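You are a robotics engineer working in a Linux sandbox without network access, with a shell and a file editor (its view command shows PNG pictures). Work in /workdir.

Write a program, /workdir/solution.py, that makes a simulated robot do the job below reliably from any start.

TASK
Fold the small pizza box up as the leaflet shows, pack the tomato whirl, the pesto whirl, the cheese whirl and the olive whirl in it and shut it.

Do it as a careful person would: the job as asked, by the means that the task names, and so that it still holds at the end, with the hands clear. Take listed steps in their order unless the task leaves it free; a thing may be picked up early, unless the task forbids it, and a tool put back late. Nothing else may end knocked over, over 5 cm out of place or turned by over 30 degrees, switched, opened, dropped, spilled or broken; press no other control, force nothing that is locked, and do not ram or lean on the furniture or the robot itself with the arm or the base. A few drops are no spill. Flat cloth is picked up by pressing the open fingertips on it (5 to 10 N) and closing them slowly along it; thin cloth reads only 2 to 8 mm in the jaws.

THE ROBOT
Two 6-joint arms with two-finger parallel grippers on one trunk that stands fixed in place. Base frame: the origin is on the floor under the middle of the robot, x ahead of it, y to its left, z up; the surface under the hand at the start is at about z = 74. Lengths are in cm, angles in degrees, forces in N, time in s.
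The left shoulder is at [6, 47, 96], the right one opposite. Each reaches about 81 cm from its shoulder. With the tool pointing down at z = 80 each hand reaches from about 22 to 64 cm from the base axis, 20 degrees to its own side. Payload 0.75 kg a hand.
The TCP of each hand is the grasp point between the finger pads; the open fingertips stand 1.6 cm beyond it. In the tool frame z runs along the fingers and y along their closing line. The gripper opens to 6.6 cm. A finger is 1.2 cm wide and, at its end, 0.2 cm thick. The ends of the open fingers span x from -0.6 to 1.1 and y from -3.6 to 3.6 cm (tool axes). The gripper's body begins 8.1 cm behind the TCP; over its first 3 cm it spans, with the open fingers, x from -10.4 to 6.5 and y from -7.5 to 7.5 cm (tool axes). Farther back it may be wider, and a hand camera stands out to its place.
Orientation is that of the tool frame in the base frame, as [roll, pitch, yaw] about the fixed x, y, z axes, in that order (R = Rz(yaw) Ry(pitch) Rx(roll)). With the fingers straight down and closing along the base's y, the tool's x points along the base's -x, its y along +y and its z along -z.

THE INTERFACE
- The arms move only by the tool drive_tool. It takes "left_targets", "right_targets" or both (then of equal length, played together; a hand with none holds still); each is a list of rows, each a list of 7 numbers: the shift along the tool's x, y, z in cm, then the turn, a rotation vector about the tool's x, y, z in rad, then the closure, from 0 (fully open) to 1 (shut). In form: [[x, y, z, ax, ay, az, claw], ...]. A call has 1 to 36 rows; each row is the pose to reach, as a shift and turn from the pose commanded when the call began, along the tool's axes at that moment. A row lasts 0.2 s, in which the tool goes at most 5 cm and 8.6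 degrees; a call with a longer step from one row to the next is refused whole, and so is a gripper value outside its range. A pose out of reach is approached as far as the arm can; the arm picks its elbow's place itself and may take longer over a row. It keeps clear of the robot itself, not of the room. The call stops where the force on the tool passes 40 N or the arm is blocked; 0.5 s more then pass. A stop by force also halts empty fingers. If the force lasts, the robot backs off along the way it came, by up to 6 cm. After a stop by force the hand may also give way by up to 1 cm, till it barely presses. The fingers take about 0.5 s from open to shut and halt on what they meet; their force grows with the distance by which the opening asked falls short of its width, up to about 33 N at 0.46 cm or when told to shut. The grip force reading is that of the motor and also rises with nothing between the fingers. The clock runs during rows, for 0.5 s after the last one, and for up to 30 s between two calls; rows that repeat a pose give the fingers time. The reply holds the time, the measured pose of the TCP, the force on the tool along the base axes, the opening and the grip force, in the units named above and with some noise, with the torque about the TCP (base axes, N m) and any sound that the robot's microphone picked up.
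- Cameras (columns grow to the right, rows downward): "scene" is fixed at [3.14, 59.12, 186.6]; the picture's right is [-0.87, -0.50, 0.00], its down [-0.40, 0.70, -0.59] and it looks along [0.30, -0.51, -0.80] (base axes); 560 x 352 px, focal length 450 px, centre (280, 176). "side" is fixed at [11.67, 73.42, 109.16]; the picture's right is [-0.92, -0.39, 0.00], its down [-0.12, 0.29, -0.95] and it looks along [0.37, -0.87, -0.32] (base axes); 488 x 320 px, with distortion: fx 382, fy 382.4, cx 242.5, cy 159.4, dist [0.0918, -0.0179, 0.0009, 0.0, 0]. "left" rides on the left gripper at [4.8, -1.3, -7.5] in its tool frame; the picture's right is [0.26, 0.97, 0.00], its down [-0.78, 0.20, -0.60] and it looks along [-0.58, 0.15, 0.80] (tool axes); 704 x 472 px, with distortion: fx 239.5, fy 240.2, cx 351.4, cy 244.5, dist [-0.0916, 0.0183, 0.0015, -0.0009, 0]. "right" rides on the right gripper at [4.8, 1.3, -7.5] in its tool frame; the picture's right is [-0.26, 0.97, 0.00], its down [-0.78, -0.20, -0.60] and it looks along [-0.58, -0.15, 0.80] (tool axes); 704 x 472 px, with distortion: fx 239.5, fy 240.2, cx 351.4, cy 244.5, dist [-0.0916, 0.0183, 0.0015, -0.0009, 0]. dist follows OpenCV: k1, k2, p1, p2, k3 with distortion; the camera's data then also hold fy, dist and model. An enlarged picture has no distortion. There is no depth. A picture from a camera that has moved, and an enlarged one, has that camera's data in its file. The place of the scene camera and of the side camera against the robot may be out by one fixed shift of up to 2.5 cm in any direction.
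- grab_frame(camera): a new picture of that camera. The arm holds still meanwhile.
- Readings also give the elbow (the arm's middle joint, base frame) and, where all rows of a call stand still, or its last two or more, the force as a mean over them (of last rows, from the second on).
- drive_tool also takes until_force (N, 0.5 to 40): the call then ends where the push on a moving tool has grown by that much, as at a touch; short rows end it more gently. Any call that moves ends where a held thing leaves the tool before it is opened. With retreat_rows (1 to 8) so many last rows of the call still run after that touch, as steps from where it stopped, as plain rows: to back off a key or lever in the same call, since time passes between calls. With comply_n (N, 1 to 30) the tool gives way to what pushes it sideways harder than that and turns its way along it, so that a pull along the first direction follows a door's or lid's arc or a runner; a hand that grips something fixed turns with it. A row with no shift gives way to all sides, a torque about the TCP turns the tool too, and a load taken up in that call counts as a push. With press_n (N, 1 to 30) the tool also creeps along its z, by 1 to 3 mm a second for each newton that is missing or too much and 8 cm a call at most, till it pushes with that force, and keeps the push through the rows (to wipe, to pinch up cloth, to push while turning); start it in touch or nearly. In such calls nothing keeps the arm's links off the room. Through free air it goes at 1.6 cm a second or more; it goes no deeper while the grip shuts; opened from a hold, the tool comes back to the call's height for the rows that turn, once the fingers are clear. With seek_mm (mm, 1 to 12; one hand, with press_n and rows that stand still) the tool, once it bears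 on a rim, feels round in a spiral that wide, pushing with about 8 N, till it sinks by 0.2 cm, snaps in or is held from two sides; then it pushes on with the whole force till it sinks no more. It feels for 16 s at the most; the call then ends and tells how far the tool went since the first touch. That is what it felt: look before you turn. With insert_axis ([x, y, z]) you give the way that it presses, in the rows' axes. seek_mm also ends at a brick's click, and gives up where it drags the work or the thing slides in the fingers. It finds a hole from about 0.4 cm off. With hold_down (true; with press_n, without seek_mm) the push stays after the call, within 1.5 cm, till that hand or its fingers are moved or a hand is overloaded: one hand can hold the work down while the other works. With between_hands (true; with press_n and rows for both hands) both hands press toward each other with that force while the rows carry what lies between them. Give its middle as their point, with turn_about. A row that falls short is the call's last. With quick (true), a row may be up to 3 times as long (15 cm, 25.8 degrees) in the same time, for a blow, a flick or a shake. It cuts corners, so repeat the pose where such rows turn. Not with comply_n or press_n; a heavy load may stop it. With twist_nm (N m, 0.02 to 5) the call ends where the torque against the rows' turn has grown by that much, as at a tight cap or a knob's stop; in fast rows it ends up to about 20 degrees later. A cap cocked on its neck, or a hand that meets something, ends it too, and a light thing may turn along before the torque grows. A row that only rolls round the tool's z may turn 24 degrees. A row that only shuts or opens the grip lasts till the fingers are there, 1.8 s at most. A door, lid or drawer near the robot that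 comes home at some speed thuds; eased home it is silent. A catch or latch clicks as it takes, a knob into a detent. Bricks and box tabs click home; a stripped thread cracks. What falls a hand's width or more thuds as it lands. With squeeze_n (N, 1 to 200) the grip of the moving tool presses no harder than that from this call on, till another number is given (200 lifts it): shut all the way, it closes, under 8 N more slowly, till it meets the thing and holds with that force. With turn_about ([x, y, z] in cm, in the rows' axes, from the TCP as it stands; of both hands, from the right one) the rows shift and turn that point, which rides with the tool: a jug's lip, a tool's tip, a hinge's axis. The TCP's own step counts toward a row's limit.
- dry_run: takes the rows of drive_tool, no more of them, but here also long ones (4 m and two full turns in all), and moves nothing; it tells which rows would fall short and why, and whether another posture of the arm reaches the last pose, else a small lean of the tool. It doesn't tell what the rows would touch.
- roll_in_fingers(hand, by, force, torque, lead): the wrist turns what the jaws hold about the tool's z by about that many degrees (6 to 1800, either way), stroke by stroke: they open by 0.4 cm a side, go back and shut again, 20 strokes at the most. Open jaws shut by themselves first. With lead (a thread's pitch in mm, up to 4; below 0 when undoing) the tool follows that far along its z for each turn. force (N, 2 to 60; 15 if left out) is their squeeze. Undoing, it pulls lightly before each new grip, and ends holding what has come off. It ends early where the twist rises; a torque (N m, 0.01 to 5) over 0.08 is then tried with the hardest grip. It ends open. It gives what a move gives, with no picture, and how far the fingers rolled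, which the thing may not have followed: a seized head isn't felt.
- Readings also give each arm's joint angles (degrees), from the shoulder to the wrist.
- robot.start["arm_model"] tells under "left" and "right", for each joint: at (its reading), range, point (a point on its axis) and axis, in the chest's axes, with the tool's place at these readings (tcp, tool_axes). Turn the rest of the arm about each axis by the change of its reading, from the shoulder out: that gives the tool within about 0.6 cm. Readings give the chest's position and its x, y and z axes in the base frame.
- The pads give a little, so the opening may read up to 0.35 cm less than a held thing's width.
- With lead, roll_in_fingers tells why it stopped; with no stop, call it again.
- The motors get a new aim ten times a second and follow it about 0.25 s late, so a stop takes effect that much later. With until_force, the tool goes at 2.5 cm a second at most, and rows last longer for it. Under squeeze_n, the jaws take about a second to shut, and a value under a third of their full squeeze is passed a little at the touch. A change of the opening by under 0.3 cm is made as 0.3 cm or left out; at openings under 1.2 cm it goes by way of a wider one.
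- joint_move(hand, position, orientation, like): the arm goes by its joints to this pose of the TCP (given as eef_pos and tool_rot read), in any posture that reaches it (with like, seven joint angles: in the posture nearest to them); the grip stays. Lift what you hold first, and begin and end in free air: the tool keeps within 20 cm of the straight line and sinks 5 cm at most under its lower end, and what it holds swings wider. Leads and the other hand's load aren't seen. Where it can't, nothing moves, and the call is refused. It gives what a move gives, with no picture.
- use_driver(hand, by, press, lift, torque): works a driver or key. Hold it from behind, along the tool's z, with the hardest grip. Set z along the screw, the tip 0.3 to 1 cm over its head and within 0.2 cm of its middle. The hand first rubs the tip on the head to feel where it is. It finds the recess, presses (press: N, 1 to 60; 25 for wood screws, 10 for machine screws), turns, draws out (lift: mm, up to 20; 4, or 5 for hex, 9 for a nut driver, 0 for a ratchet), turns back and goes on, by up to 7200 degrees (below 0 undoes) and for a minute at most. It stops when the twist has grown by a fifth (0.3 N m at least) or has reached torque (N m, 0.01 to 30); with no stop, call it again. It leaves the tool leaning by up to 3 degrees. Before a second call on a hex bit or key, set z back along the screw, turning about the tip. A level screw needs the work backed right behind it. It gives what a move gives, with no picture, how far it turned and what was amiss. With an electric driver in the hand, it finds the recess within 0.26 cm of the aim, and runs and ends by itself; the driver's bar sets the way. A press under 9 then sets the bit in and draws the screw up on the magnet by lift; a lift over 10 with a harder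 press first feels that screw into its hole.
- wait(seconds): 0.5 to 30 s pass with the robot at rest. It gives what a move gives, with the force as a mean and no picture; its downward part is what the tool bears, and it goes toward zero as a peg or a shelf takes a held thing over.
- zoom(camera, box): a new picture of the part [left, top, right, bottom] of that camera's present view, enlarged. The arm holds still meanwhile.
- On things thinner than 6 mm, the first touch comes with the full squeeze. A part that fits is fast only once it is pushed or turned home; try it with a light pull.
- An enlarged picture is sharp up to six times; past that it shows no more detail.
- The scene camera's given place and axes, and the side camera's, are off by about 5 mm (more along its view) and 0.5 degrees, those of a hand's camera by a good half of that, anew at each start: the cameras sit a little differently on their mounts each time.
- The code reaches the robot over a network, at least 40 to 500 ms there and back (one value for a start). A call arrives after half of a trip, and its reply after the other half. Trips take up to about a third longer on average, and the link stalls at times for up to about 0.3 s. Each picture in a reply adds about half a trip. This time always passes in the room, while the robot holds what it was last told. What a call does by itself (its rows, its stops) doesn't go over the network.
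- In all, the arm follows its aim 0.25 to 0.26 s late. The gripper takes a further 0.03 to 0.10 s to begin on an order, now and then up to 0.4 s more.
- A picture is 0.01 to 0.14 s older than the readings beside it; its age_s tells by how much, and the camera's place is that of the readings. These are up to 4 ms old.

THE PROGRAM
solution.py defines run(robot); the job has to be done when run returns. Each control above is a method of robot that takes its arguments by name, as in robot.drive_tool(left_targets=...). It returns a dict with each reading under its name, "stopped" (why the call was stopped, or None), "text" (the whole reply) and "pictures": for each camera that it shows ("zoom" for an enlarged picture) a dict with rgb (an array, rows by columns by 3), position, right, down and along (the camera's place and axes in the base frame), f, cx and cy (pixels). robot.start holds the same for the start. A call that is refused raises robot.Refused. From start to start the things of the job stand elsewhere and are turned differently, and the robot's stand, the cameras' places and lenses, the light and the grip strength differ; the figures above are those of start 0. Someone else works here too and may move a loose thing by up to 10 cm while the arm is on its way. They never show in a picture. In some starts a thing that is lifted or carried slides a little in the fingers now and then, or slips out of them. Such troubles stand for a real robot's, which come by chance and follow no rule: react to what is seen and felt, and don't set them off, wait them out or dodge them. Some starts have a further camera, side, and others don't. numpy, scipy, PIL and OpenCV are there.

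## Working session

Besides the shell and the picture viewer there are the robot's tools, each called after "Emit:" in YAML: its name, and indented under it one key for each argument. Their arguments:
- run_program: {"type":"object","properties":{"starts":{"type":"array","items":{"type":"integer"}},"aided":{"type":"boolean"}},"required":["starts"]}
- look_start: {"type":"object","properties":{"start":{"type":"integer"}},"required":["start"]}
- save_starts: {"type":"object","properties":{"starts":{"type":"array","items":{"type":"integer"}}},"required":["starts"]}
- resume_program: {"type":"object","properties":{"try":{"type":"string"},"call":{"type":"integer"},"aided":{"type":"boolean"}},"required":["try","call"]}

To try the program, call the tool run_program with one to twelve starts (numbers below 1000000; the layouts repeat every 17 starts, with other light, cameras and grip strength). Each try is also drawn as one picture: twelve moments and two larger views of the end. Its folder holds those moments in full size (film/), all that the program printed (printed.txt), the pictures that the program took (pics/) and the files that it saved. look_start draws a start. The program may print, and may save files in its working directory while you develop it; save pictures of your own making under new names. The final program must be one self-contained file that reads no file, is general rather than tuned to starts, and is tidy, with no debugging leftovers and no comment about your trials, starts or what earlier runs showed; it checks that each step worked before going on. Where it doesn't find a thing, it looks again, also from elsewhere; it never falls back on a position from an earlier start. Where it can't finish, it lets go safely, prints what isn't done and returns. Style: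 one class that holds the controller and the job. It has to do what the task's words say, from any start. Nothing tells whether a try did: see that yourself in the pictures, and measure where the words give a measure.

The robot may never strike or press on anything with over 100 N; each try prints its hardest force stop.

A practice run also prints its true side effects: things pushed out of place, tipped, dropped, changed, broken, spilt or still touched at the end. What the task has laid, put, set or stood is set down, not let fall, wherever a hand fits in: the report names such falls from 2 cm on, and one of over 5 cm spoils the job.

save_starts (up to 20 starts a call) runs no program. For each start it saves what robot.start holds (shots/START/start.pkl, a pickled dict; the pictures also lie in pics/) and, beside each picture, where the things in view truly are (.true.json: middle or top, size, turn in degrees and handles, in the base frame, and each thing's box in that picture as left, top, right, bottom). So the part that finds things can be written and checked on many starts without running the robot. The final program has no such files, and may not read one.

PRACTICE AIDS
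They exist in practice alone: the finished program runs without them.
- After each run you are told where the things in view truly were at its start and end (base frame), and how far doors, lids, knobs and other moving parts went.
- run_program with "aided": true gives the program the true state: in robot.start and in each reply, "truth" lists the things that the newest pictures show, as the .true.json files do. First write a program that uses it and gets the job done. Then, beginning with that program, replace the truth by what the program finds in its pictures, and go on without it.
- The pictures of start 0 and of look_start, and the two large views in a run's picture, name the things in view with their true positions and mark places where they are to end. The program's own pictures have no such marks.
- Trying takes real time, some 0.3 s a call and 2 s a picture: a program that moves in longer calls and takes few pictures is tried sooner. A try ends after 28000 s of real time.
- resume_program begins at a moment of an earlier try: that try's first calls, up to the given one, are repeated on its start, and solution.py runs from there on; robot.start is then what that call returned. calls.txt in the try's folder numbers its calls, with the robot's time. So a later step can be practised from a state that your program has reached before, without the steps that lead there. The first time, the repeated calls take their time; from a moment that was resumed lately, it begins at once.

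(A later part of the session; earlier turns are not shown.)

```bash
cd /workdir && awk '/== 9/{f=1} f' runs/085_start12/log.txt | cut -c1-190 | head -48; echo; awk '/== 9/{f=1} f' runs/085_start5/log.txt | cut -c1-190 | head -30
```

```text
== 9 raise the back wall: ok t=1701 | rw=90 rbe=96 li=1 ba=32 fl=51 rs=89 lw=92 lbe=96 ls=89 rfe=90 fr=89 to=86 lfe=90 in=93 @=37.8,14.2,180
SAVED s9 at call 839
  841 bring [ 37.9  14.  179.6] -> [ 38.   4. 180.]
 843 look l ok 36/83  box 37.9,14.0,180 e(0.1,-0.2,-0) 
   846 pull l at -0.0,-8.3,2.4 e -0.0,-0.0,-0.1 w3.5/3.5 g0 F3,-2,5 | 
   847 pull l at 0.1,-8.4,2.3 e 0.1,-0.1,-0.2 w0.9/0.0 g11 F1,-0,5 | @=37.9,14.3,180
   848 pull l at -0.0,-8.3,2.4 e -0.0,-0.0,-0.1 w0.9/0.0 g11 F-9,10,1 | @=38.2,4.3,181
   849 pull l at 0.1,-8.2,12.0 e 0.1,0.1,-0.0 w6.6/6.6 g0 F-0,1,-8 | 
 851 look l ok 36/89  box 38.2,4.0,180 e(-0.0,-0.3,-1) 
 855 look r ok 58/120  box 38.1,4.0,180 e(-0.1,-0.3,-1) 
 855 whirls 
 858 whirls che 1.08 [-0.6 -0.4] | tom 1.07 [-0.5 -0.4] | pes 1.00 [-0.6 -0.2] | oli 0.93 [-0.8 -0.4]
   860 settle r at -2.8,33.0,8.5 e 0.1,0.0,-0.1 w6.6/6.6 g0 F3,2,5 | ba=26 @=37.8,6.3,181 tilt3
 861 whirls tom 1.07 [-0.7 -0.2] | che 0.93 [-0.8 -0.5] | pes 0.90 [-0.7  0.2]
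   862 settle r at -2.7,32.9,3.7 e 0.0,0.1,-0.1 w6.6/6.6 g0 F5,2,4 | ba=24 @=37.4,8.3,182 tilt13
   863 pick r at -2.6,32.8,1.0 e 0.0,0.0,0.0 w6.6/6.6 g0 F2,-1,13 | @=37.3,8.8,182 tilt20
   864 pick r at -2.6,32.4,1.0 e 0.1,-0.4,-0.0 w4.9/0.0 g3 F1,3,10 | li=-1 @=37.3,9.4,182 tilt6
   865 pick r at -2.7,32.6,5.3 e -0.0,-0.2,0.1 w4.7/0.0 g2 F-1,-2,-7 | @=37.3,9.5,182
   866 put r at -15.8,3.8,7.1 e 0.2,-0.2,-0.4 w4.8/0.0 g5 F14,14,-5 | 
   867 put r at 2.4,2.6,7.1 e 0.1,0.1,-0.4 w4.8/0.0 g5 F-6,-11,-3 | 
 868 look r FAIL -8/127 [-8, -17] box 38.0,4.0,180 e(0.7,-5.5,-2) 
   869 put r at -2.7,32.6,5.0 e 0.0,-0.0,-0.3 w4.8/0.0 g5 F-10,-7,2 | 
   870 set_down r at -2.5,32.6,1.0 e 0.2,-0.1,-0.1 w4.8/0.0 g5 F0,0,7 | 
   871 set_down r at -2.6,32.4,12.1 e 0.1,-0.2,0.0 w6.4/6.6 g0 F-2,-1,-8 | 
Trying to pack the whirls: the box isn't where it was expected.
   872 back_off r at -2.5,32.3,22.3 e 0.0,-0.2,0.1 w6.4/6.6 g0 F-1,-1,-8 | 
 875 look l ok 23/79 [23, -3] box 37.4,8.8,182 e(0.1,-0.7,-0) 
  875 bring [ 37.4   8.8 181.7] -> [ 38.   4. 180.]
 877 look l ok 32/82  box 37.5,8.6,181 e(0.2,-0.9,-1) 
   880 pull l at -0.0,-8.3,2.4 e -0.0,0.0,-0.1 w3.5/3.5 g0 F2,-2,5 | 
   881 pull l at 0.1,-8.3,2.2 e 0.1,-0.1,-0.3 w0.9/0.0 g18 F-1,0,6 | in=95 @=37.3,9.2,182
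   882 pull l at -0.1,-8.3,2.5 e -0.1,-0.0,-0.0 w0.9/0.0 g18 F-10,10,2 | @=38.1,4.6,181 tilt1
   883 pull l at -0.2,-8.1,12.1 e -0.2,0.2,0.1 w6.6/6.6 g0 F-1,1,-7 | @=38.1,4.6,181
 885 look l ok 26/83 [26, 28] box 38.3,3.7,179 e(0.2,-0.9,-2) 
 889 look r ok 48/112  box 38.2,3.8,179 e(0.1,-0.8,-2) 
 889 whirls 
 892 whirls tom 1.07 [-0.8 -1. ] | che 1.07 [-1. -1.] | pes 1.00 [-1.  -0.8] | oli 0.94 [-1.1 -0.9]
   894 settle r at -2.5,32.9,8.4 e 0.0,0.0,-0.2 w6.4/6.6 g0 F3,2,5 | @=37.9,6.2,181 tilt10
 895 whirls tom 1.09 [-0.8 -0.6] | che 0.91 [-0.9 -0.7] | pes 0.89 [-0.8 -0.4]
   896 settle r at -2.4,32.7,3.5 e 0.1,0.1,-0.3 w6.4/6.6 g0 F4,2,4 | @=37.7,7.4,181 tilt21
   897 settle r at -2.5,32.5,3.6 e 0.1,-0.0,-0.2 w6.4/6.6 g0 F-6,-4,-4 | @=37.6,7.5,181 tilt21
   898 settle r at -2.6,32.5,3.9 e -0.1,-0.1,0.1 w6.4/6.6 g0 F-2,-1,-8 | @=37.6,7.6,181 tilt20
   899 pick r at -2.6,32.6,0.9 e 0.0,0.1,-0.1 w6.4/6.6 g0 F4,2,6 | fl=25 @=37.6,8.6,181 tilt23
   900 pick r at -2.5,32.5,0.9 e 0.1,-0.1,-0.1 w4.8/0.0 g5 F3,4,10 | fl=40 @=37.5,8.9,181 tilt18
   901 pick r at -2.4,32.6,5.2 e 0.1,0.0,0.0 w4.8/0.0 g5 F-2,-1,-9 | ba=26 @=37.5,9.4,181
   902 put r at -15.9,4.1,7.0 e 0.1,0.1,-0.5 w4.8/0.0 g5 F3,2,-6 | 
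   903 put r at 2.2,2.4,7.0 e -0.1,-0.1,-0.5 w4.8/0.0 g5 F9,16,-4 | 
 904 look r FAIL -3/119 [-8, -3] box 38.2,2.4,186 e(0.7,-7.0,5) 

== 9 raise the back wall: ok t=1178 | rbe=92 rw=89 fl=60 rs=89 ba=32 rfe=90 lbe=94 lw=90 fr=89 to=88 ls=89 in=91 lfe=90 @=37.9,8.9,179
SAVED s9 at call 576
  578 bring [ 37.2   9.  179.3] -> [ 35.   5. 180.]
 580 look l ok 28/72  box 37.2,9.0,179 e(-0.7,0.1,0) 
   583 pull l at 0.1,-8.2,2.5 e 0.1,0.0,0.0 w3.5/3.5 g0 F3,-3,5 | 
   584 pull l at 0.1,-8.3,2.4 e 0.1,-0.0,-0.1 w0.9/0.0 g18 F4,-3,9 | @=37.8,9.0,179
   585 pull l at -0.1,-8.3,2.6 e -0.1,-0.0,0.1 w0.9/0.0 g18 F-8,12,3 | @=35.8,5.0,180 tilt1
   586 pull l at -0.0,-8.3,11.9 e -0.0,0.0,-0.1 w6.6/6.6 g0 F-1,2,-8 | @=35.8,5.0,180
 588 look l ok 31/78  box 35.2,5.1,180 e(-0.6,0.1,-0) 
 592 look r ok 55/124  box 35.2,5.2,180 e(-0.6,0.2,-0) 
 592 whirls 
 595 whirls che 1.08 [-0.7  0.4] | pes 1.04 [-0.6  0.5] | oli 0.96 [-0.7  0.4]
 597 whirls tom 1.12 [-0.5  0.3] | che 1.09 [-0.7  0.5] | pes 1.04 [-0.5  0.5] | oli 0.95 [-0.6  0.6]
 600 whirls tom 1.05 [-0.8  0.2] | che 0.95 [-0.8  0.3]
   602 pick r at -1.5,35.1,0.9 e 0.1,-0.0,-0.1 w6.6/6.6 g0 F2,3,6 | ba=30 @=35.8,5.3,179
   603 pick r at -1.4,35.3,0.7 e 0.2,0.2,-0.3 w4.9/0.0 g3 F4,2,4 | 
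   604 pick r at -1.7,35.0,5.1 e -0.2,-0.1,-0.1 w4.9/0.0 g3 F1,0,-9 | 
   605 put r at -15.7,4.0,7.3 e 0.3,-0.0,-0.2 w4.9/0.0 g3 F-0,-0,-7 | 
   606 put r at 2.4,2.5,7.2 e 0.1,0.0,-0.3 w4.9/0.0 g3 F5,10,-6 | 
 607 look r ok 38/118 [38, -15] box 35.2,5.1,179 e(-0.6,-0.2,0) 
   609 set_down r at 2.5,2.5,1.0 e 0.2,-0.0,0.1 w4.9/0.0 g3 F2,5,4 | 
   610 set_down r at 2.5,2.5,11.7 e 0.2,-0.0,-0.2 w6.4/6.6 g0 F-1,-2,-8 | 
 612 look r ok 56/121  box 35.2,5.1,179 e(-0.6,-0.2,-0) 
 612 whirls tom 0.86 [-0.9 -0.2]
 615 whirls che 1.07 [-1.   0.2] | pes 1.06 [-0.9  0.2] | oli 0.95 [-1.   0.3]
 617 whirls pes 1.04 [-1.1  0.1] | che 0.89 [-1.2 -0.1] | oli 0.70 [-2.1  0.3]
   620 pick r at 2.0,45.5,0.9 e 0.2,-0.1,-0.1 w6.4/6.6 g0 F2,-0,6 | 
   621 pick r at 2.0,45.5,0.8 e 0.2,-0.1,-0.2 w5.0/0.0 g5 F-1,-0,5 | 
   622 pick r at 1.6,45.3,5.4 e -0.2,-0.3,0.2 w4.9/0.0 g4 F-2,0,-9 | 
   623 put r at -17.3,4.0,7.5 e -0.1,-0.0,0.0 w4.9/0.0 g4 F9,10,-6 | 
```

```bash
cd /workdir && ls runs/085_start12/ | grep -E '^[vw]8[5-7].*jpg' | tr '\n' ' '; cat mont.py | head -20; python3 mont.py /tmp/m.png runs/085_start12/w858.jpg runs/085_start12/w861.jpg runs/085_start12/v868.jpg runs/085_start5/w600.jpg 2>&1 | tail -1; for s in 1 10; do grep -B12 -A1 '^Trying to pack' runs/085_start$s/log.txt | cut -c1-150; done
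```

```text
v851.jpg v855.jpg v868.jpg v875.jpg v877.jpg w855.jpg w858.jpg w861.jpg import sys,cv2,glob,numpy as np
d=sorted(glob.glob('/workdir/runs/*'))[-1] if sys.argv[1]=='-' else sorted(glob.glob("/workdir/runs/"+sys.argv[1]+"*"))[0]
fs=[f for p in sys.argv[4:] for f in sorted(glob.glob(d+'/'+p))]
n=int(sys.argv[2]);w=int(sys.argv[3]);h=int(w*.65);ims=[]
for f in fs:
    im=cv2.resize(cv2.imread(f),(w,h),interpolation=cv2.INTER_AREA); cv2.putText(im,f.split('/')[-1][:-4],(4,14),0,.5,(0,255,255),1); ims.append(im)
ims+=[ims[0]*0]*(-len(ims)%n)
cv2.imwrite('/workdir/pics/m.png',np.vstack([np.hstack(ims[i:i+n]) for i in range(0,len(ims),n)])); print(d,len(fs))
IndexError: list index out of range
 718 whirls che 1.08 [0.6 0.4] | pes 1.04 [0.8 0.4] | tom 1.02 [0.7 0.2] | oli 0.95 [0.6 0.4]
 721 whirls tom 1.09 [0.6 0.6] | che 1.00 [0.6 0.5] | pes 0.93 [0.8 0.9] | oli 0.60 [0.3 1.5]
   722 settle r at -10.9,30.2,4.0 e 0.0,0.1,0.2 w6.6/6.6 g0 F4,2,4 | ba=26 @=37.4,3.9,180 tilt1
   723 pick r at -10.9,30.1,1.0 e -0.0,0.0,-0.0 w6.6/6.6 g0 F4,1,4 | @=37.6,4.4,178
   724 pick r at -10.8,30.0,0.8 e 0.1,-0.1,-0.2 w5.0/0.0 g3 F1,-0,6 | 
   725 pick r at -10.8,30.0,5.0 e 0.2,-0.1,-0.2 w5.0/0.0 g3 F-3,-1,-8 | 
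   726 put r at -15.8,3.9,7.1 e 0.2,-0.1,-0.4 w5.0/0.0 g3 F-3,-2,-8 | 
   727 put r at 2.3,2.5,7.0 e -0.0,-0.0,-0.5 w5.0/0.0 g3 F13,20,-5 | 
 728 look r FAIL 12/125 [7, 12] box 38.0,3.0,179 e(0.4,-1.4,1) 
   729 put r at -10.8,30.0,4.8 e -0.0,-0.1,-0.2 w4.9/0.0 g3 F15,7,-6 | 
   730 set_down r at -10.7,29.9,0.9 e 0.1,-0.1,0.0 w4.9/0.0 g3 F4,2,7 | li=-2 @=37.6,4.5,177
   731 set_down r at -10.6,29.8,11.9 e 0.1,-0.3,0.1 w6.4/6.6 g0 F-2,-1,-8 | 
Trying to pack the whirls: the box isn't where it was expected.
   732 back_off r at -10.6,29.6,22.0 e 0.0,-0.2,0.0 w6.4/6.6 g0 F-1,-2,-8 | 
   551 stand_back r at -0.1,33.3,15.2 e -0.2,-0.1,0.3 w4.7/4.7 g0 F-1,2,-7 | 
   552 stand_back l at -0.1,2.3,10.5 e 0.0,0.1,-0.1 w6.6/6.6 g0 F-2,1,-7 | @=37.0,9.3,180
 553 look l ok 56/132  box 37.4,9.0,180 e(0.4,-0.3,-0) ba=31/32
== 9 raise the back wall: ok t=1125 | rbe=94 ba=32 rw=90 rs=89 lbe=94 lw=94 fl=59 ls=89 fr=89 to=88 lfe=90 rfe=90 in=91 @=37.0,9.3,180
SAVED s9 at call 553
  555 bring [ 37.4   9.  179.8] -> [ 35.   5. 180.]
 557 look l ok 26/64  box 37.4,8.9,180 e(0.4,-0.4,-0) 
   561 pull l at 0.1,-8.4,2.5 e 0.1,-0.1,-0.0 w3.5/3.5 g0 F0,0,4 | 
   562 pull l at 0.1,-8.5,2.3 e 0.1,-0.2,-0.2 w0.9/0.0 g9 F0,-1,5 | @=37.0,9.5,181
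   563 pull l at -0.1,-8.3,2.4 e -0.1,0.0,-0.1 w0.9/0.0 g10 F-8,10,3 | @=34.9,5.5,181
   564 pull l at -0.0,-8.1,12.0 e -0.0,0.2,-0.0 w6.6/6.6 g0 F-0,1,-7 | @=34.9,5.4,181
 566 look l FAIL 10/69 [10, -26] box 35.0,4.7,178 e(0.1,-0.7,-3) 
Trying to pack the whirls: the box isn't where it was expected.
   567 back_off l at 0.0,-8.1,22.2 e 0.0,-0.0,0.1 w6.6/6.6 g0 F1,-0,-6 | 
```

```bash
cd /workdir && python3 mont.py 085_start12 2 640 w858.jpg w861.jpg v868.jpg v855.jpg && cp pics/m.png pics/m1.png && python3 mont.py 085_start5 2 640 'w59[57].jpg' w600.jpg w612.jpg
```

```text
/workdir/runs/085_start12 4
/workdir/runs/085_start5 4
```

View /workdir/pics/m1.png

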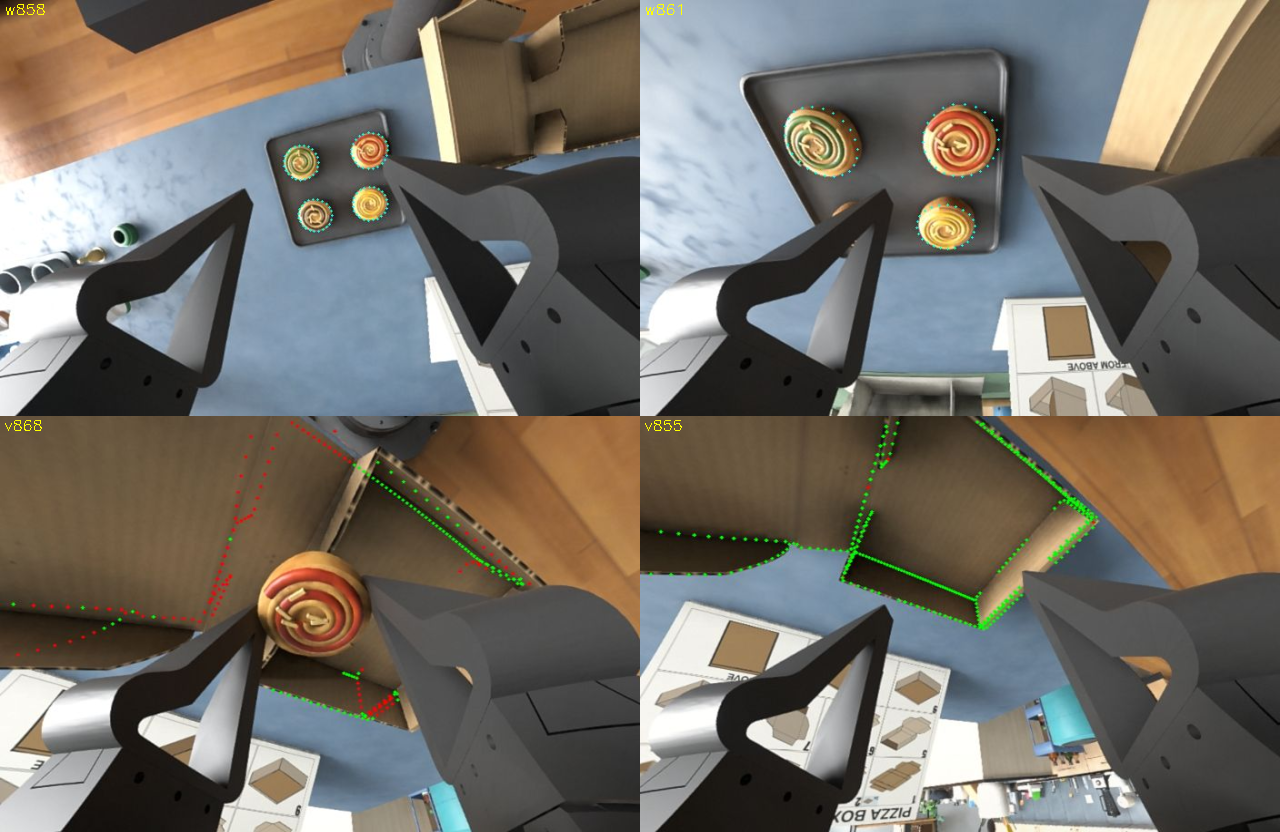

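View /workdir/pics/m.png

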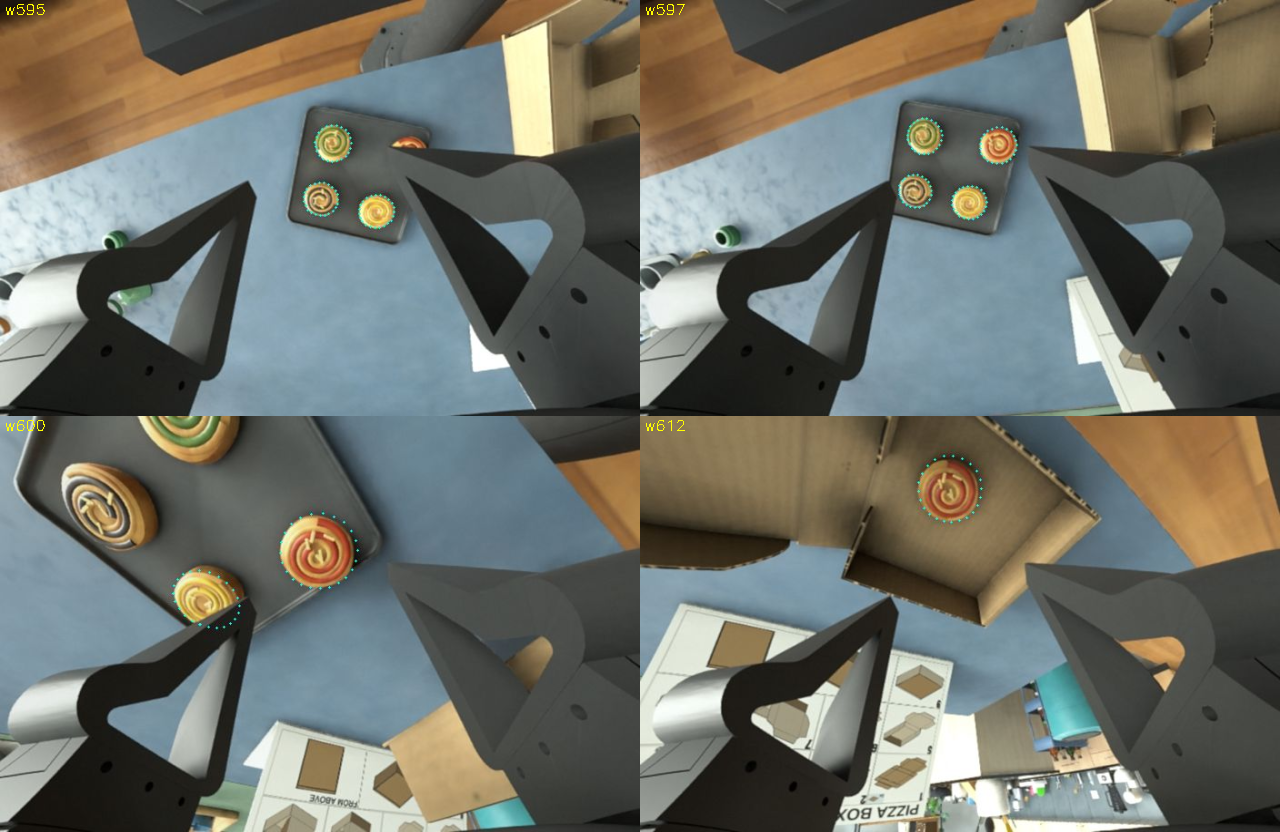

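```bash
cd /workdir && awk '/== 9/{f=1} f' runs/085_start5/log.txt | cut -c1-150 | sed -n '31,66p'; ls runs/085_start5 | grep -vE '^[vw][0-9]' | tr '\n' ' '; python3 - <<'EOF'
import pickle,glob,os
last=None
for f in sorted(glob.glob('/workdir/runs/085_start5/v*.pk')):
    T=pickle.load(open(f,'rb'))[6]
    o=[(k[:3],t['centre'],t.get('size')) for k,t in T.items() if 'tomato' in k or 'tray' in k]
    for x in o:
        if x not in (last or []): print(os.path.basename(f),x)
    last=(last or [])+o
EOF
```

```text
   624 put r at -3.9,2.4,7.4 e 0.0,-0.1,-0.1 w4.9/0.0 g4 F12,20,-4 | 
 625 look r ok 30/87  box 35.3,5.2,179 e(-0.5,-0.1,-0) 
   628 set_down r at -3.9,2.5,0.9 e 0.0,0.0,0.0 w4.9/0.0 g5 F-4,-6,3 | 
   629 set_down r at -4.1,2.3,11.9 e -0.2,-0.2,-0.0 w6.4/6.6 g0 F-1,-2,-7 | lbe=91 @=35.9,5.3,179
 631 look r ok 56/122  box 35.3,5.2,179 e(-0.6,-0.1,-0) 
 631 whirls tom 0.85 [-1.  -0.2] | pes 0.79 [-0.9 -0.2]
 634 whirls che 1.08 [-1.   0.3] | oli 0.95 [-1.   0.3]
 636 whirls che 1.10 [-0.9  0.1]
   639 pick r at -9.5,41.0,0.9 e 0.1,-0.1,-0.1 w6.4/6.6 g0 F4,0,6 | 
   640 pick r at -9.5,41.0,0.9 e 0.1,-0.2,-0.1 w5.0/0.0 g5 F-2,-0,5 | 
   641 pick r at -9.6,40.9,5.2 e -0.1,-0.3,0.0 w5.0/0.0 g6 F-2,0,-8 | 
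   642 put r at -17.7,4.0,7.2 e 0.1,-0.0,-0.3 w5.0/0.0 g5 F3,3,-7 | 
   643 put r at 2.2,-3.9,7.8 e -0.1,-0.2,0.3 w5.0/0.0 g5 F-9,-22,-1 | 
 644 look r ok 27/82 [27, -9] box 35.4,5.2,179 e(-0.5,-0.1,-0) 
   647 set_down r at 2.3,-3.5,0.7 e -0.0,0.2,-0.2 w5.0/0.0 g6 F-1,-2,3 | 
   648 set_down r at 2.3,-3.6,11.6 e -0.0,0.1,-0.3 w6.4/6.6 g0 F0,1,-6 | @=35.7,5.5,179
 650 look r ok 57/130  box 35.1,5.3,179 e(-0.6,-0.2,-0) 
 650 whirls che 0.89 [-0.8 -0.5] | tom 0.82 [-0.9 -0.3] | pes 0.80 [-1.  -0.2]
 653 whirls oli 0.98 [-0.9  0.2]
 655 whirls oli 0.87 [-0.9  0.2]
   657 pick r at -6.0,49.3,1.0 e 0.2,0.2,0.0 w6.4/6.6 g0 F-5,-1,8 | 
   658 pick r at -6.1,49.3,1.0 e 0.1,0.2,-0.0 w4.9/0.0 g3 F-4,1,5 | 
   659 pick r at -6.4,49.3,5.5 e -0.1,0.1,0.3 w4.9/0.0 g3 F-2,1,-9 | 
   660 put r at -19.1,4.1,7.9 e -0.2,0.1,0.4 w4.9/0.0 g4 F-3,-4,-6 | 
   661 put r at -3.9,-3.5,7.0 e 0.0,0.2,-0.5 w4.9/0.0 g3 F7,13,-6 | 
 662 look r ok 18/55 [18, -7] box 35.2,5.4,179 e(-0.5,-0.1,-0) 
   664 set_down r at -3.9,-3.6,1.0 e -0.0,0.1,0.1 w4.8/0.0 g3 F-9,-17,5 | 
   665 set_down r at -3.9,-3.7,11.9 e 0.0,0.0,-0.0 w6.3/6.6 g0 F-1,-0,-7 | 
 667 look r ok 57/132  box 35.1,5.4,179 e(-0.6,-0.1,-0) 
 667 whirls che 0.88 [-0.8 -0.3] | tom 0.83 [-0.9 -0.2] | pes 0.80 [-0.9 -0.1] | oli 0.78 [-1.  -0.3]
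== 10 pack the whirls: ok t=1349 | rbe=92 rw=89 fl=60 rs=89 ba=29 li=-1 rfe=90 lbe=91 lw=90 fr=89 to=87 ls=89 in=92 lfe=90 @=35.7,5.5,179
SAVED s10 at call 667
 669 look l ok 37/108 [37, 25] box 35.0,5.5,179 e(-0.7,-0.0,-0) 
   671 lower_lid l at -0.0,-9.3,3.8 e -0.0,-0.1,-0.1 w6.6/6.6 g0 F-7,8,7 | @=35.7,5.4,179
   675 settle r at -0.1,32.3,11.9 e -0.1,0.1,-0.1 w6.3/6.6 g0 F-8,-1,3 | @=35.7,5.3,179
   677 push_lid r at 0.1,27.5,6.1 e 0.1,-0.1,-0.0 w3.7/3.7 g0 F-8,-4,5 | 
calls.txt film film.png log.txt pics printed.txt s0.pkl s1.pkl s10.pkl s11.pkl s2.pkl s3.pkl s4.pkl s5.pkl s6.pkl s7.pkl s8.pkl s9.pkl solution.py v001.pk ('tom', [37.1, -33.6, 75.5], [5.2, 5.1, 2.2])
v001.pk ('sma', [39.2, -39.3, 74.5], [19.0, 19.0, 1.0])
v576.pk ('tom', [37.5, -30.2, 75.3], [5.2, 5.1, 2.2])
v607.pk ('tom', [33.5, 2.7, 82.0], [5.2, 5.1, 2.2])
v612.pk ('tom', [33.3, 3.0, 75.2], [5.2, 5.1, 2.2])
v631.pk ('tom', [33.4, 3.0, 75.2], [5.2, 5.1, 2.2])
v650.pk ('tom', [33.2, 3.1, 75.2], [5.2, 5.1, 2.2])
v692.pk ('tom', [33.2, 3.0, 75.2], [5.2, 5.1, 2.2])
v714.pk ('tom', [33.2, 3.4, 75.2], [5.2, 5.1, 2.2])
```

```bash
cd /workdir && for s in 5 12; do awk '/== 8/{f=1} /== 9/{f=0} f' runs/085_start$s/log.txt | cut -c1-130 | grep -vE 'SAVED|== 8| pull | pin '; done; python3 - <<'EOF'
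import pickle,glob,os
for s in (5,12,1):
  last=[]
  for f in sorted(glob.glob(f'/workdir/runs/085_start{s}/s*.pkl'),key=lambda f:int(os.path.basename(f)[1:-4])):
    T=pickle.load(open(f,'rb'))['T']
    o=[(k[:3],t['centre']) for k,t in T.items() if 'tomato' in k or 'tray' in k]
    if o!=last: print(s,os.path.basename(f),o)
    last=o
EOF
```

```text
  542 bring [ 36.3  14.6 172.8] -> [ 37.   9. 180.]
 544 look l ok 34/77  box 36.6,14.5,173 e(-0.7,0.1,-0) 
 553 look l ok 39/83  box 37.0,9.1,180 e(-0.7,0.1,-0) 
 555 look l ok 57/116  box 37.1,9.1,180 e(-0.6,0.1,-0) 
   558 settle r at 7.7,26.4,10.9 e -0.0,0.1,-0.1 w6.6/6.6 g0 F-5,-6,2 | @=37.9,8.8,179
 559 look r ok 51/134  box 37.1,9.0,180 e(-0.8,0.2,1) 
   563 raise_lid r at 7.8,26.4,2.8 e 0.1,0.1,-0.1 w3.5/3.5 g0 F2,1,5 | 
   564 raise_lid r at 7.7,26.4,2.7 e -0.0,0.1,-0.2 w0.2/0.0 g10 F0,-1,4 | rw=88
   565 raise_lid r at 7.7,13.7,17.3 e -0.0,0.2,-0.1 w0.2/0.0 g11 F-8,-18,-5 | rw=90 ba=61
   566 raise_lid r at 7.6,23.2,17.5 e -0.1,-0.3,0.2 w3.0/3.0 g0 F-1,0,-7 | ba=17
 568 look r ok 43/128 [43, -9] box 37.1,9.1,179 e(-0.8,0.3,0) ba=16/17
   571 push_lid r at -1.2,28.9,3.3 e -1.2,0.2,1.1 w1.5/1.5 g0 F-6,-10,25 | 
   572 push_lid r at -0.1,8.0,16.2 e -0.1,0.0,0.1 w6.5/6.6 g0 F-8,-10,2 | ba=91 li=10 @=37.9,8.9,179
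   573 stand_back r at 0.1,27.4,6.7 e 0.1,0.1,-0.1 w4.7/4.7 g0 F3,1,3 | ba=32 li=0
   574 stand_back r at -0.1,33.4,14.9 e -0.2,-0.0,0.2 w4.7/4.7 g0 F-1,2,-7 | 
   575 stand_back l at 0.1,2.2,10.5 e 0.1,0.1,0.0 w6.6/6.6 g0 F-1,2,-9 | 
 576 look l ok 60/135  box 37.2,9.0,179 e(-0.7,0.1,0) ba=32/32
 818 look l ok 58/117  box 37.8,14.0,180 e(0.1,-0.4,-0) 
 823 look r ok 61/146  box 37.8,14.0,180 e(0.0,-0.2,-0) 
   826 raise_lid r at 7.7,26.2,2.9 e -0.0,-0.1,0.0 w3.5/3.5 g0 F2,2,4 | 
   827 raise_lid r at 7.8,26.4,2.7 e 0.1,0.1,-0.2 w0.2/0.0 g11 F4,4,7 | rw=90
   828 raise_lid r at 7.8,13.4,17.2 e 0.1,-0.1,-0.2 w0.2/0.0 g11 F-10,-23,-7 | ba=60
   829 raise_lid r at 7.9,23.3,17.7 e 0.1,-0.2,0.4 w3.0/3.0 g0 F-1,-2,-8 | ba=17
 831 look r ok 48/138 [48, 3] box 37.9,14.2,180 e(0.1,-0.0,-0) ba=16/17
   834 push_lid r at -0.2,28.2,3.0 e -0.2,-0.5,0.7 w1.5/1.5 g0 F-8,-4,14 | 
   835 push_lid r at 0.0,7.9,16.5 e 0.0,-0.0,0.3 w6.5/6.6 g0 F-9,-13,2 | li=11 ba=91
   836 stand_back r at 0.1,27.3,6.7 e 0.1,-0.0,-0.1 w4.7/4.7 g0 F-1,1,4 | li=1 ba=32
   837 stand_back r at 0.0,33.3,14.9 e -0.1,-0.0,0.2 w4.7/4.7 g0 F-2,1,-7 | 
   838 stand_back l at -0.1,2.2,10.4 e 0.0,-0.1,-0.1 w6.6/6.6 g0 F-1,-0,-9 | 
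 839 look l ok 62/140  box 37.9,14.0,180 e(0.1,-0.2,-0) ba=32/32
5 s0.pkl [('tom', [37.1, -33.6, 75.5]), ('sma', [39.2, -39.3, 74.5])]
5 s9.pkl [('tom', [37.5, -30.2, 75.3]), ('sma', [39.2, -39.3, 74.5])]
5 s10.pkl [('tom', [33.2, 3.1, 75.2]), ('sma', [39.2, -38.3, 74.5])]
5 s11.pkl [('tom', [33.2, 3.4, 75.2]), ('sma', [39.2, -38.3, 74.5])]
12 s0.pkl [('tom', [40.5, -30.3, 75.5]), ('sma', [44.9, -34.4, 74.5])]
12 s9.pkl [('tom', [41.2, -28.6, 75.5]), ('sma', [44.9, -34.4, 74.5])]
12 s10.pkl [('tom', [40.8, -27.4, 75.5]), ('sma', [44.8, -33.4, 74.5])]
1 s0.pkl [('tom', [48.4, -27.9, 75.5]), ('sma', [52.0, -32.8, 74.5])]
1 s10.pkl [('tom', [34.8, 2.4, 75.4]), ('sma', [52.3, -33.1, 74.5])]
```

```bash
cd /workdir && for s in 13 12 2 14; do echo "-- $s"; awk '/== 4/{f=1} /== 5|Trying to roll/{if(f)exit} f' runs/085_start$s/log.txt | grep -E 'hold_sides|roll_strip|pinch_wall|look' | cut -c1-140 | sed 's/^ *//' | tail -n +$([ $s = 2 ] && echo 3 || echo 15); done
```

```text
-- 13
362 roll_strip l at 0.1,-7.7,1.5 e 0.1,-0.0,0.2 w3.9/3.9 g1 F-8,8,7 | in=52 @=36.8,20.1,181
363 pinch_wall l at 0.1,-7.8,1.5 e 0.1,-0.0,0.2 w3.3/3.2 g3 F-4,5,5 | in=59 @=36.8,19.9,181
365 pinch_wall l at 0.3,-8.0,1.4 e 0.3,-0.1,0.1 w2.8/2.8 g4 F0,-2,-2 | in=63 @=36.6,20.0,181
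366 pinch_wall l at 0.1,-7.9,1.4 e 0.1,0.1,0.1 w2.5/2.4 g9 F4,-3,-0 | fr=90 to=93 in=67 @=36.7,20.0,180
367 pinch_wall l at 0.1,-8.0,1.4 e 0.1,0.1,0.1 w2.3/1.9 g12 F6,-7,1 | to=89 in=74 @=36.8,19.9,180
368 pinch_wall l at 0.1,-8.1,1.4 e 0.1,0.1,0.1 w2.0/1.5 g10 F6,-7,0 | to=84 in=81
369 pinch_wall l at 0.1,-8.1,1.4 e 0.1,0.1,0.1 w1.9/1.1 g11 F6,-7,-0 | to=81 in=86
370 pinch_wall l at 0.1,-8.2,1.4 e 0.1,0.1,0.1 w1.6/0.7 g12 F5,-4,-0 | rs=88 ls=88 to=76 in=93
371 pinch_wall l at 0.1,-8.2,1.4 e 0.1,0.1,0.1 w1.6/0.0 g6 F3,-4,-4 | in=95 @=36.8,20.0,180
372 pinch_wall l at -0.3,-9.7,10.2 e -0.3,-0.0,0.2 w6.6/6.6 g0 F-1,1,-7 | to=70 in=109 @=36.9,19.7,180
374 look l ok 48/120 [30, 30, 35, 48] box 36.6,19.2,180 e(-0.3,-0.5,-0) fr=89/90 to=82/70 in=95/109
379 look l ok 47/120 [27, 32, 33, 47] box 36.6,19.2,180 e(-0.4,-0.4,-0) fr=90/90 to=82/70 in=95/108
384 look l ok 51/120 [29, 36, 37, 51] box 36.7,19.2,179 e(-0.3,-0.4,-1) fr=89/90 to=82/70 in=95/108
388 look l ok 48/120 [26, 34, 35, 48] box 36.7,19.2,179 e(-0.3,-0.4,-1) fr=90/90 to=82/70 in=95/108
-- 12
352 roll_strip l at -0.1,-7.5,3.4 e -0.1,0.2,0.0 w2.4/2.5 g2 F-8,6,8 | rs=90 ls=90 to=98 in=44
353 roll_strip l at -0.2,-7.3,2.6 e -0.2,0.1,0.1 w3.0/3.0 g3 F-3,4,8 | @=37.4,17.1,181
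354 roll_strip l at -0.0,-7.7,1.3 e -0.0,-0.1,-0.0 w3.9/3.9 g2 F-8,7,6 | in=51 @=37.4,17.6,181
356 pinch_wall l at -0.0,-7.8,1.2 e -0.0,-0.0,-0.1 w3.2/3.2 g3 F-10,7,4 | in=61 @=37.3,17.2,181
357 pinch_wall l at 0.1,-7.8,1.2 e 0.1,0.1,-0.1 w2.9/2.8 g5 F10,-7,-4 | to=94 in=64 @=37.3,17.3,181
358 pinch_wall l at 0.1,-7.9,1.3 e 0.1,0.1,-0.0 w2.6/2.4 g10 F10,-8,-3 | to=91 in=69 @=37.3,17.4,181
359 pinch_wall l at 0.1,-8.0,1.2 e 0.1,0.1,0.0 w2.3/1.9 g11 F7,-7,-2 | to=88 in=75 @=37.3,17.3,181
360 pinch_wall l at 0.0,-8.2,1.3 e 0.0,-0.0,0.0 w2.1/1.5 g10 F9,-6,-5 | to=84 in=81 @=37.3,17.4,181
361 pinch_wall l at 0.1,-8.2,1.3 e 0.1,0.0,0.1 w1.8/1.1 g11 F4,-4,-3 | rs=88 ls=88 to=80 in=88
362 pinch_wall l at 0.0,-8.3,1.3 e 0.0,0.0,0.1 w1.6/0.7 g11 F4,-3,-5 | to=76 in=94 @=37.2,17.4,181
363 pinch_wall l at 0.1,-8.3,1.4 e 0.1,-0.0,0.1 w1.6/0.0 g7 F-3,1,-6 | @=37.3,17.4,181
364 pinch_wall l at -0.2,-9.6,10.2 e -0.2,0.1,0.2 w6.6/6.6 g0 F1,0,-7 | rs=76 ls=79 rfe=81 fr=52 to=54 lfe=79 in=49 @=37.4,18.4,181
366 look l ok 34/115 [-10, 29, 34, 1, -12, 28, 34, 2] box 37.8,18.1,181 e(0.4,-0.3,-0) fr=49/52 to=43/54 in=65/49 rs=93/76 rfe=88/81 ls=90/
-- 2
389 look l ok 69/147 [68, 69, 33, 21, 44] box 37.9,16.8,181 e(0.2,0.0,-0) fr=34/34 to=3/4 in=15/14
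391 look r ok 66/134  box 38.0,16.9,181 e(0.3,0.1,-0) 
395 hold_sides r at 0.0,3.4,4.8 e 0.0,0.1,0.1 w6.6/6.6 g0 F-2,-6,10 | rs=71
396 hold_sides r at -0.2,3.4,4.7 e -0.2,0.2,0.2 w6.5/6.6 g0 F-2,-4,19 | rs=73
397 hold_sides r at -0.2,3.5,4.4 e -0.2,0.3,0.1 w5.4/5.6 g0 F-1,-4,22 | rbe=82 rs=79 lbe=82 ls=80
398 hold_sides r at -0.2,3.6,4.1 e -0.2,0.3,0.2 w4.5/4.7 g0 F-0,-6,24 | rs=84 ls=84
399 hold_sides r at -0.2,3.6,3.8 e -0.2,0.4,0.0 w3.8/4.0 g0 F-4,-8,24 | rs=88 lbe=80 ls=88
400 look l ok 49/124  box 38.0,17.0,181 e(0.3,0.2,-0) 
403 roll_strip l at -0.2,-8.1,4.8 e -0.2,-0.4,0.2 w2.8/2.9 g1 F-4,7,-0 | lbe=82 rfe=97 fr=91 to=59 lfe=97 in=24 @=37.7,16.8,181
404 roll_strip r at 0.3,3.3,11.4 e 0.3,0.1,-0.4 w6.6/6.6 g0 F11,13,-8 | rs=84 ls=85 to=56 @=37.7,16.7,181
405 roll_strip l at -0.3,-7.9,4.9 e -0.3,-0.1,0.7 w2.6/2.5 g2 F-6,7,8 | to=62 lfe=99 in=28 @=37.8,16.7,181
406 roll_strip l at -0.4,-7.8,5.1 e -0.4,0.1,1.2 w2.1/2.0 g2 F-11,7,21 | in=34 @=37.8,16.6,181
407 roll_strip l STOP at -0.5,-7.6,5.2 e 0.0,0.0,0.0 w2.1/2.2 g0 F8,-5,5 | rs=86 to=66 in=30 @=37.8,16.5,181
-- 14
325 roll_strip l at 0.0,-7.7,1.2 e 0.0,-0.0,-0.1 w3.8/3.9 g3 F-9,8,5 | in=52 @=36.1,19.4,179
326 pinch_wall l at 0.0,-7.8,1.2 e 0.0,-0.0,-0.2 w3.3/3.2 g4 F-8,8,3 | in=58 @=36.1,19.3,179 tilt1
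327 pinch_wall l at 0.1,-7.9,1.1 e 0.1,-0.1,-0.1 w3.0/2.8 g4 F9,-8,-5 | ba=2 to=96 in=61 @=36.0,19.5,179 tilt2
328 pinch_wall l at 0.2,-8.0,1.2 e 0.2,-0.1,-0.1 w2.6/2.4 g9 F8,-6,-4 | fr=89 to=94 in=67 @=36.0,19.5,178 tilt2
329 pinch_wall l at 0.1,-8.2,1.1 e 0.1,-0.1,-0.1 w2.3/1.9 g12 F9,-7,-6 | to=85 in=80 @=36.0,19.4,178 tilt1
330 pinch_wall l at 0.1,-8.2,1.1 e 0.1,-0.0,-0.1 w1.9/1.5 g14 F8,-7,-5 | ls=88 to=78 in=90 @=36.0,19.3,178 tilt1
331 pinch_wall l at 0.1,-8.3,1.0 e 0.1,-0.1,-0.2 w1.4/1.1 g11 F5,-5,-6 | to=71 in=102 @=36.0,19.2,178 tilt1
332 pinch_wall l at 0.2,-8.5,1.0 e 0.2,-0.1,-0.3 w0.9/0.7 g10 F10,-6,-6 | ba=0 to=74 in=106 @=35.9,19.1,179
333 pinch_wall l at 0.2,-8.4,1.2 e 0.2,-0.1,-0.1 w0.9/0.0 g10 F1,0,-8 | @=36.0,19.1,179 tilt1
334 pinch_wall l at 0.4,-8.4,0.3 e 0.4,-0.1,-0.5 w0.9/0.0 g7 F1,-0,18 | to=79 in=101 @=35.8,19.1,179
335 pinch_wall l at -0.0,-9.6,10.2 e -0.0,0.1,0.2 w6.6/6.6 g0 F0,0,-9 | in=99
337 look l ok 64/140 [29, 37, 38, 64] box 36.1,19.4,179 e(0.3,0.3,-0) fr=89/90 to=81/80 in=95/99
341 look l ok 59/125 [33, 36, 36, 59] box 36.1,19.4,179 e(0.2,0.3,-0) fr=89/89 to=82/89 in=95/90
```

```bash
cd /workdir && cat > /tmp/a.py <<'EOF'
import re,glob,sys,pickle
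for f in sorted(glob.glob('runs/085*/log.txt')+glob.glob('runs/082*/log.txt')):
    L=open(f).read().split('\n'); st={}; n=0; 
    for i,l in enumerate(L):
        if '|' in l and ' whirls' not in l:
            for k,v in re.findall(r' (\w+)=(-?\d+)',l.split('|')[1]): st[k]=int(v)
        if l.startswith('== 4'): rest=dict(st)
        if ' hold_sides r' in l and ' hold_sides' not in L[i+1] and '!!' not in L[i+1]:
            h=l.split('|')[0].split('at')[1]; hs=(st['rs'],st['ls'])
            want=1
        if ' roll_strip l' in l and locals().get('want'):
            want=0; n+=1
            if n<3: print(f[5:17],'rest s',rest['rs'],rest['ls'],'fe',rest['rfe'],rest['lfe'],'hold',h,hs,'-> fe',st['rfe'],st['lfe'],'s',st['rs'],st['ls'],'to',st['to'],l.split('|')[0].split(' e ')[1].split()[0])
EOF
python3 /tmp/a.py; ./fl 085_start2 0 1 | cut -c1-170 | tail -16
```

```text
082_start1/l rest s 79 77 fe 83 81 hold  0.5,3.7,4.0 e 0.5,-0.0,0.3 w4.0/4.0 g1 F-11,-16,31  (92, 91) -> fe 88 81 s 92 91 to -1 0.2,-0.0,-0.3
082_start1/l rest s 79 77 fe 83 81 hold  0.2,3.6,4.1 e 0.2,0.0,0.4 w4.2/4.0 g4 F-3,-6,29  (92, 91) -> fe 83 81 s 92 91 to -1 0.0,-0.0,-0.0
082_start10/ rest s 78 77 fe 84 81 hold  0.2,3.6,3.6 e 0.2,0.3,-0.1 w4.1/4.0 g4 F-7,-12,26  (92, 92) -> fe 89 90 s 92 92 to 27 -0.1,-0.5,0.1
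082_start10/ rest s 78 77 fe 84 81 hold  0.0,3.8,3.6 e 0.0,0.2,-0.1 w4.1/4.0 g1 F-1,-4,24  (92, 92) -> fe 88 89 s 92 92 to 50 0.2,-0.2,-0.2
082_start12/ rest s 77 76 fe 81 79 hold  -0.4,3.7,4.0 e -0.4,0.3,0.3 w4.0/4.0 g0 F-4,-11,27  (92, 92) -> fe 88 88 s 92 92 to -3 -0.0,-0.4,0.0
082_start12/ rest s 77 76 fe 81 79 hold  -0.4,3.9,3.9 e -0.4,0.3,0.2 w3.9/4.0 g0 F-1,-5,23  (90, 91) -> fe 88 88 s 90 91 to -8 -0.3,-0.5,-0.1
082_start13/ rest s 80 78 fe 82 80 hold  0.4,3.4,4.1 e 0.4,0.0,0.4 w4.0/4.0 g1 F-7,-11,28  (91, 89) -> fe 89 89 s 91 89 to -8 -0.1,-0.4,0.1
082_start13/ rest s 80 78 fe 82 80 hold  0.3,3.3,4.0 e 0.3,-0.2,0.3 w4.0/4.0 g1 F-9,-13,30  (92, 88) -> fe 90 90 s 92 88 to 30 -0.4,-0.7,0.2
082_start14/ rest s 70 77 fe 82 80 hold  -0.5,4.1,3.6 e -0.5,0.5,-0.1 w4.0/4.0 g0 F-5,-10,25  (91, 91) -> fe 82 87 s 91 91 to 2 0.5,0.3,-0.2
082_start14/ rest s 70 77 fe 82 80 hold  -0.5,4.3,3.6 e -0.5,0.4,-0.1 w4.0/4.0 g1 F0,-5,24  (88, 92) -> fe 82 81 s 88 92 to 2 0.4,-0.0,-0.1
082_start15/ rest s 77 77 fe 81 81 hold  0.2,3.3,3.8 e 0.2,0.2,0.0 w4.0/4.0 g0 F-8,-12,28  (92, 92) -> fe 88 88 s 92 92 to -2 -0.5,-0.4,0.8
082_start15/ rest s 77 77 fe 81 81 hold  0.0,3.5,3.8 e 0.0,0.1,0.1 w3.9/4.0 g0 F-4,-8,27  (92, 90) -> fe 88 88 s 92 90 to -5 -1.3,-0.8,1.5
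082_start2/l rest s 76 76 fe 83 81 hold  0.1,3.4,3.7 e 0.1,0.2,-0.0 w4.0/4.0 g0 F-10,-17,27  (91, 91) -> fe 88 89 s 91 91 to 11 -0.1,-0.2,0.1
082_start2/l rest s 76 76 fe 83 81 hold  -0.0,3.4,3.7 e -0.0,0.1,-0.1 w4.1/4.0 g3 F-0,-1,23  (91, 91) -> fe 83 82 s 91 91 to 6 0.1,-0.1,-0.0
082_start4/l rest s 77 77 fe 82 80 hold  0.0,3.6,3.6 e 0.0,0.3,-0.1 w4.0/4.0 g0 F-8,-15,28  (91, 89) -> fe 89 89 s 91 91 to -7 -0.1,-0.4,0.0
082_start4/l rest s 77 77 fe 82 80 hold  -0.2,3.7,3.6 e -0.2,0.3,-0.1 w4.0/4.0 g0 F-7,-9,26  (91, 92) -> fe 90 90 s 91 92 to 31 -0.3,-0.6,0.0
082_start5/l rest s 77 75 fe 82 81 hold  0.2,3.0,4.1 e 0.2,-0.3,0.4 w4.0/4.0 g1 F-7,-12,28  (92, 90) -> fe 90 90 s 92 90 to 28 -0.2,-0.7,0.1
082_start6/l rest s 77 75 fe 83 80 hold  0.1,3.4,3.6 e 0.1,0.1,-0.1 w4.0/4.0 g0 F-9,-15,27  (91, 91) -> fe 89 87 s 91 91 to 2 -1.3,-1.0,1.4
082_start6/l rest s 77 75 fe 83 80 hold  0.0,3.6,3.7 e 0.0,0.2,-0.0 w4.0/4.0 g0 F-10,-14,26  (91, 90) -> fe 90 90 s 91 90 to 22 -0.2,-0.6,-0.0
085_start1/l rest s 65 78 fe 82 82 hold  -0.5,3.3,3.6 e -0.5,0.3,-0.1 w4.0/4.0 g0 F-7,-14,23  (85, 92) -> fe 95 90 s 85 92 to 62 -0.1,-0.2,0.1
085_start10/ rest s 74 76 fe 82 79 hold  0.1,3.4,3.6 e 0.1,0.1,-0.1 w3.8/4.0 g0 F-7,-10,23  (91, 90) -> fe 90 90 s 91 90 to 52 -0.1,-0.3,0.3
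085_start12/ rest s 62 77 fe 81 79 hold  -0.2,3.5,3.6 e -0.2,0.4,-0.1 w3.9/4.0 g0 F-6,-10,22  (92, 92) -> fe 90 89 s 92 92 to 53 -0.3,-0.3,0.3
085_start12/ rest s 62 77 fe 81 79 hold  -0.3,3.5,3.6 e -0.3,0.2,-0.1 w4.0/4.0 g0 F-9,-14,24  (92, 91) -> fe 90 90 s 92 91 to 70 0.1,-0.1,-0.1
085_start13/ rest s 78 76 fe 80 80 hold  -0.0,3.5,3.8 e -0.0,0.1,0.1 w3.9/4.0 g0 F-10,-12,25  (91, 91) -> fe 90 90 s 91 91 to 51 -0.2,-0.2,0.4
085_start14/ rest s 73 74 fe 79 78 hold  -0.3,3.6,4.0 e -0.3,0.2,0.3 w3.7/4.0 g0 F-8,-13,24  (89, 90) -> fe 91 90 s 89 90 to 58 -0.3,-0.2,0.2
085_start15/ rest s 76 75 fe 83 82 hold  -0.1,3.2,3.8 e -0.1,0.0,0.1 w3.9/4.0 g0 F-4,-6,22  (92, 91) -> fe 90 90 s 92 91 to 57 -0.4,-0.3,0.4
085_start17/ rest s 78 70 fe 81 80 hold  0.2,3.5,3.6 e 0.2,0.2,-0.1 w3.9/4.0 g0 F-11,-14,25  (92, 89) -> fe 90 90 s 92 89 to 54 -0.2,-0.2,0.3
085_start2/l rest s 69 76 fe 84 82 hold  -0.2,3.6,3.8 e -0.2,0.4,0.0 w3.8/4.0 g0 F-4,-8,24  (88, 88) -> fe 97 97 s 88 88 to 59 -0.2,-0.4,0.2
085_start2/l rest s 69 76 fe 84 82 hold  0.7,1.8,1.7 e 0.7,0.6,-2.0 w4.0/4.0 g0 F-11,-12,18  (71, 84) -> fe 115 138 s 77 84 to 52 -0.3,-0.2,0.5
085_start20/ rest s 74 77 fe 80 81 hold  -0.4,3.7,3.8 e -0.4,0.4,0.0 w3.9/4.0 g0 F-6,-11,24  (92, 92) -> fe 90 90 s 92 92 to 61 -0.2,-0.2,0.2
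085_start5/l rest s 77 75 fe 80 80 hold  -0.1,3.5,3.8 e -0.1,0.1,0.1 w4.0/4.0 g0 F-8,-13,24  (92, 90) -> fe 90 90 s 92 90 to 62 -0.3,-0.3,0.2
 112 prise  .(6.5) .(6.1) 42(5.8) 62(5.3) 77(4.7) =>35(6.6) L(e(0.6,0.7,1) rs=35/35) 
 121 prise  .(6.5) 37(6.0) 64(5.2) 83(4.6) 105(3.8) =>30(6.6) L(e(0.6,0.7,1) rs=31/30) 
 130 prise  .(6.5) 37(5.4) 59(4.9) 77(4.5) 94(4.2) =>44(6.6) L(e(0.6,0.7,1) rs=44/44) 
 139 prise  .(6.6) 47(5.6) 70(4.8) 91(4.0) 110(2.9) =>56(6.6) L(e(0.6,0.7,1) rs=56/56) 
 148 bend  .(6.5) 62(5.3) 83(4.8) 107(3.8) !122(2.4) =>66(6.6) L(e(0.6,0.7,1) rs=65/66) 
 157 bend  .(6.6) 76(5.6) 96(5.0) 121(3.3) !128(2.8) =>69(6.6) L(e(0.6,0.8,0) rs=68/69) BRING[ 40. 17. 180.] L(e(0.6,0.7,1)) L(e(0.4,0.5,1)) L(e(0.5,0.4,1)) 
 181 prise  .(6.5) 20(5.9) 10(5.4) .(5.4) .(5.3) =>.(6.6) L(e(0.4,0.5,1) ls=10/10) 
 195 prise  .(6.5) 30(5.8) 35(5.2) =>16(6.6) BRING[ 40. 17. 180.] L(e(0.4,0.5,0) ls=15/16) L(e(0.5,0.6,1)) L(e(0.5,0.6,1)) L(e(0.5,0.6,1)) 
 217 prise  .(6.6) .(6.5) 30(6.3) 42(5.9) 55(5.6) =>25(6.6) L(e(0.5,0.6,1) ls=25/25) 
 227 prise  .(6.6) .(6.5) 47(5.9) 67(5.3) !63(4.6) =>40(6.6) L(e(0.3,0.6,0) ls=37/40) L(e(0.3,0.6,0)) 
 238 prise  .(6.6) 48(5.7) 68(5.1) 82(4.7) 99(3.9) =>51(6.6) BRING[ 40. 17. 180.] L(e(0.4,0.6,1) ls=51/51) L(e(0.5,0.6,1) ls=52/50) L(e(0.6,0.5,0)) 
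 257 prise  .(6.6) 65(5.1) 84(4.4) 103(3.7) 122(2.7) =>65(6.6) L(e(0.6,0.6,0) ls=62/65) 
 266 bend  .(6.6) 74(5.5) 97(4.7) 121(3.1) 139(2.0) =>74(6.6) L(e(0.6,0.5,-0) ls=71/74) 
 276 bend  .(6.6) 82(5.8) 104(4.9) 127(3.5) 140(2.5) =>!121(3.6) =>79(6.6) L(e(0.7,0.5,0) ls=76/79) 
== 1 fold up the sides: ok t=653 | rs=68 lbe=1 ls=79 @=37.3,16.0,181
```

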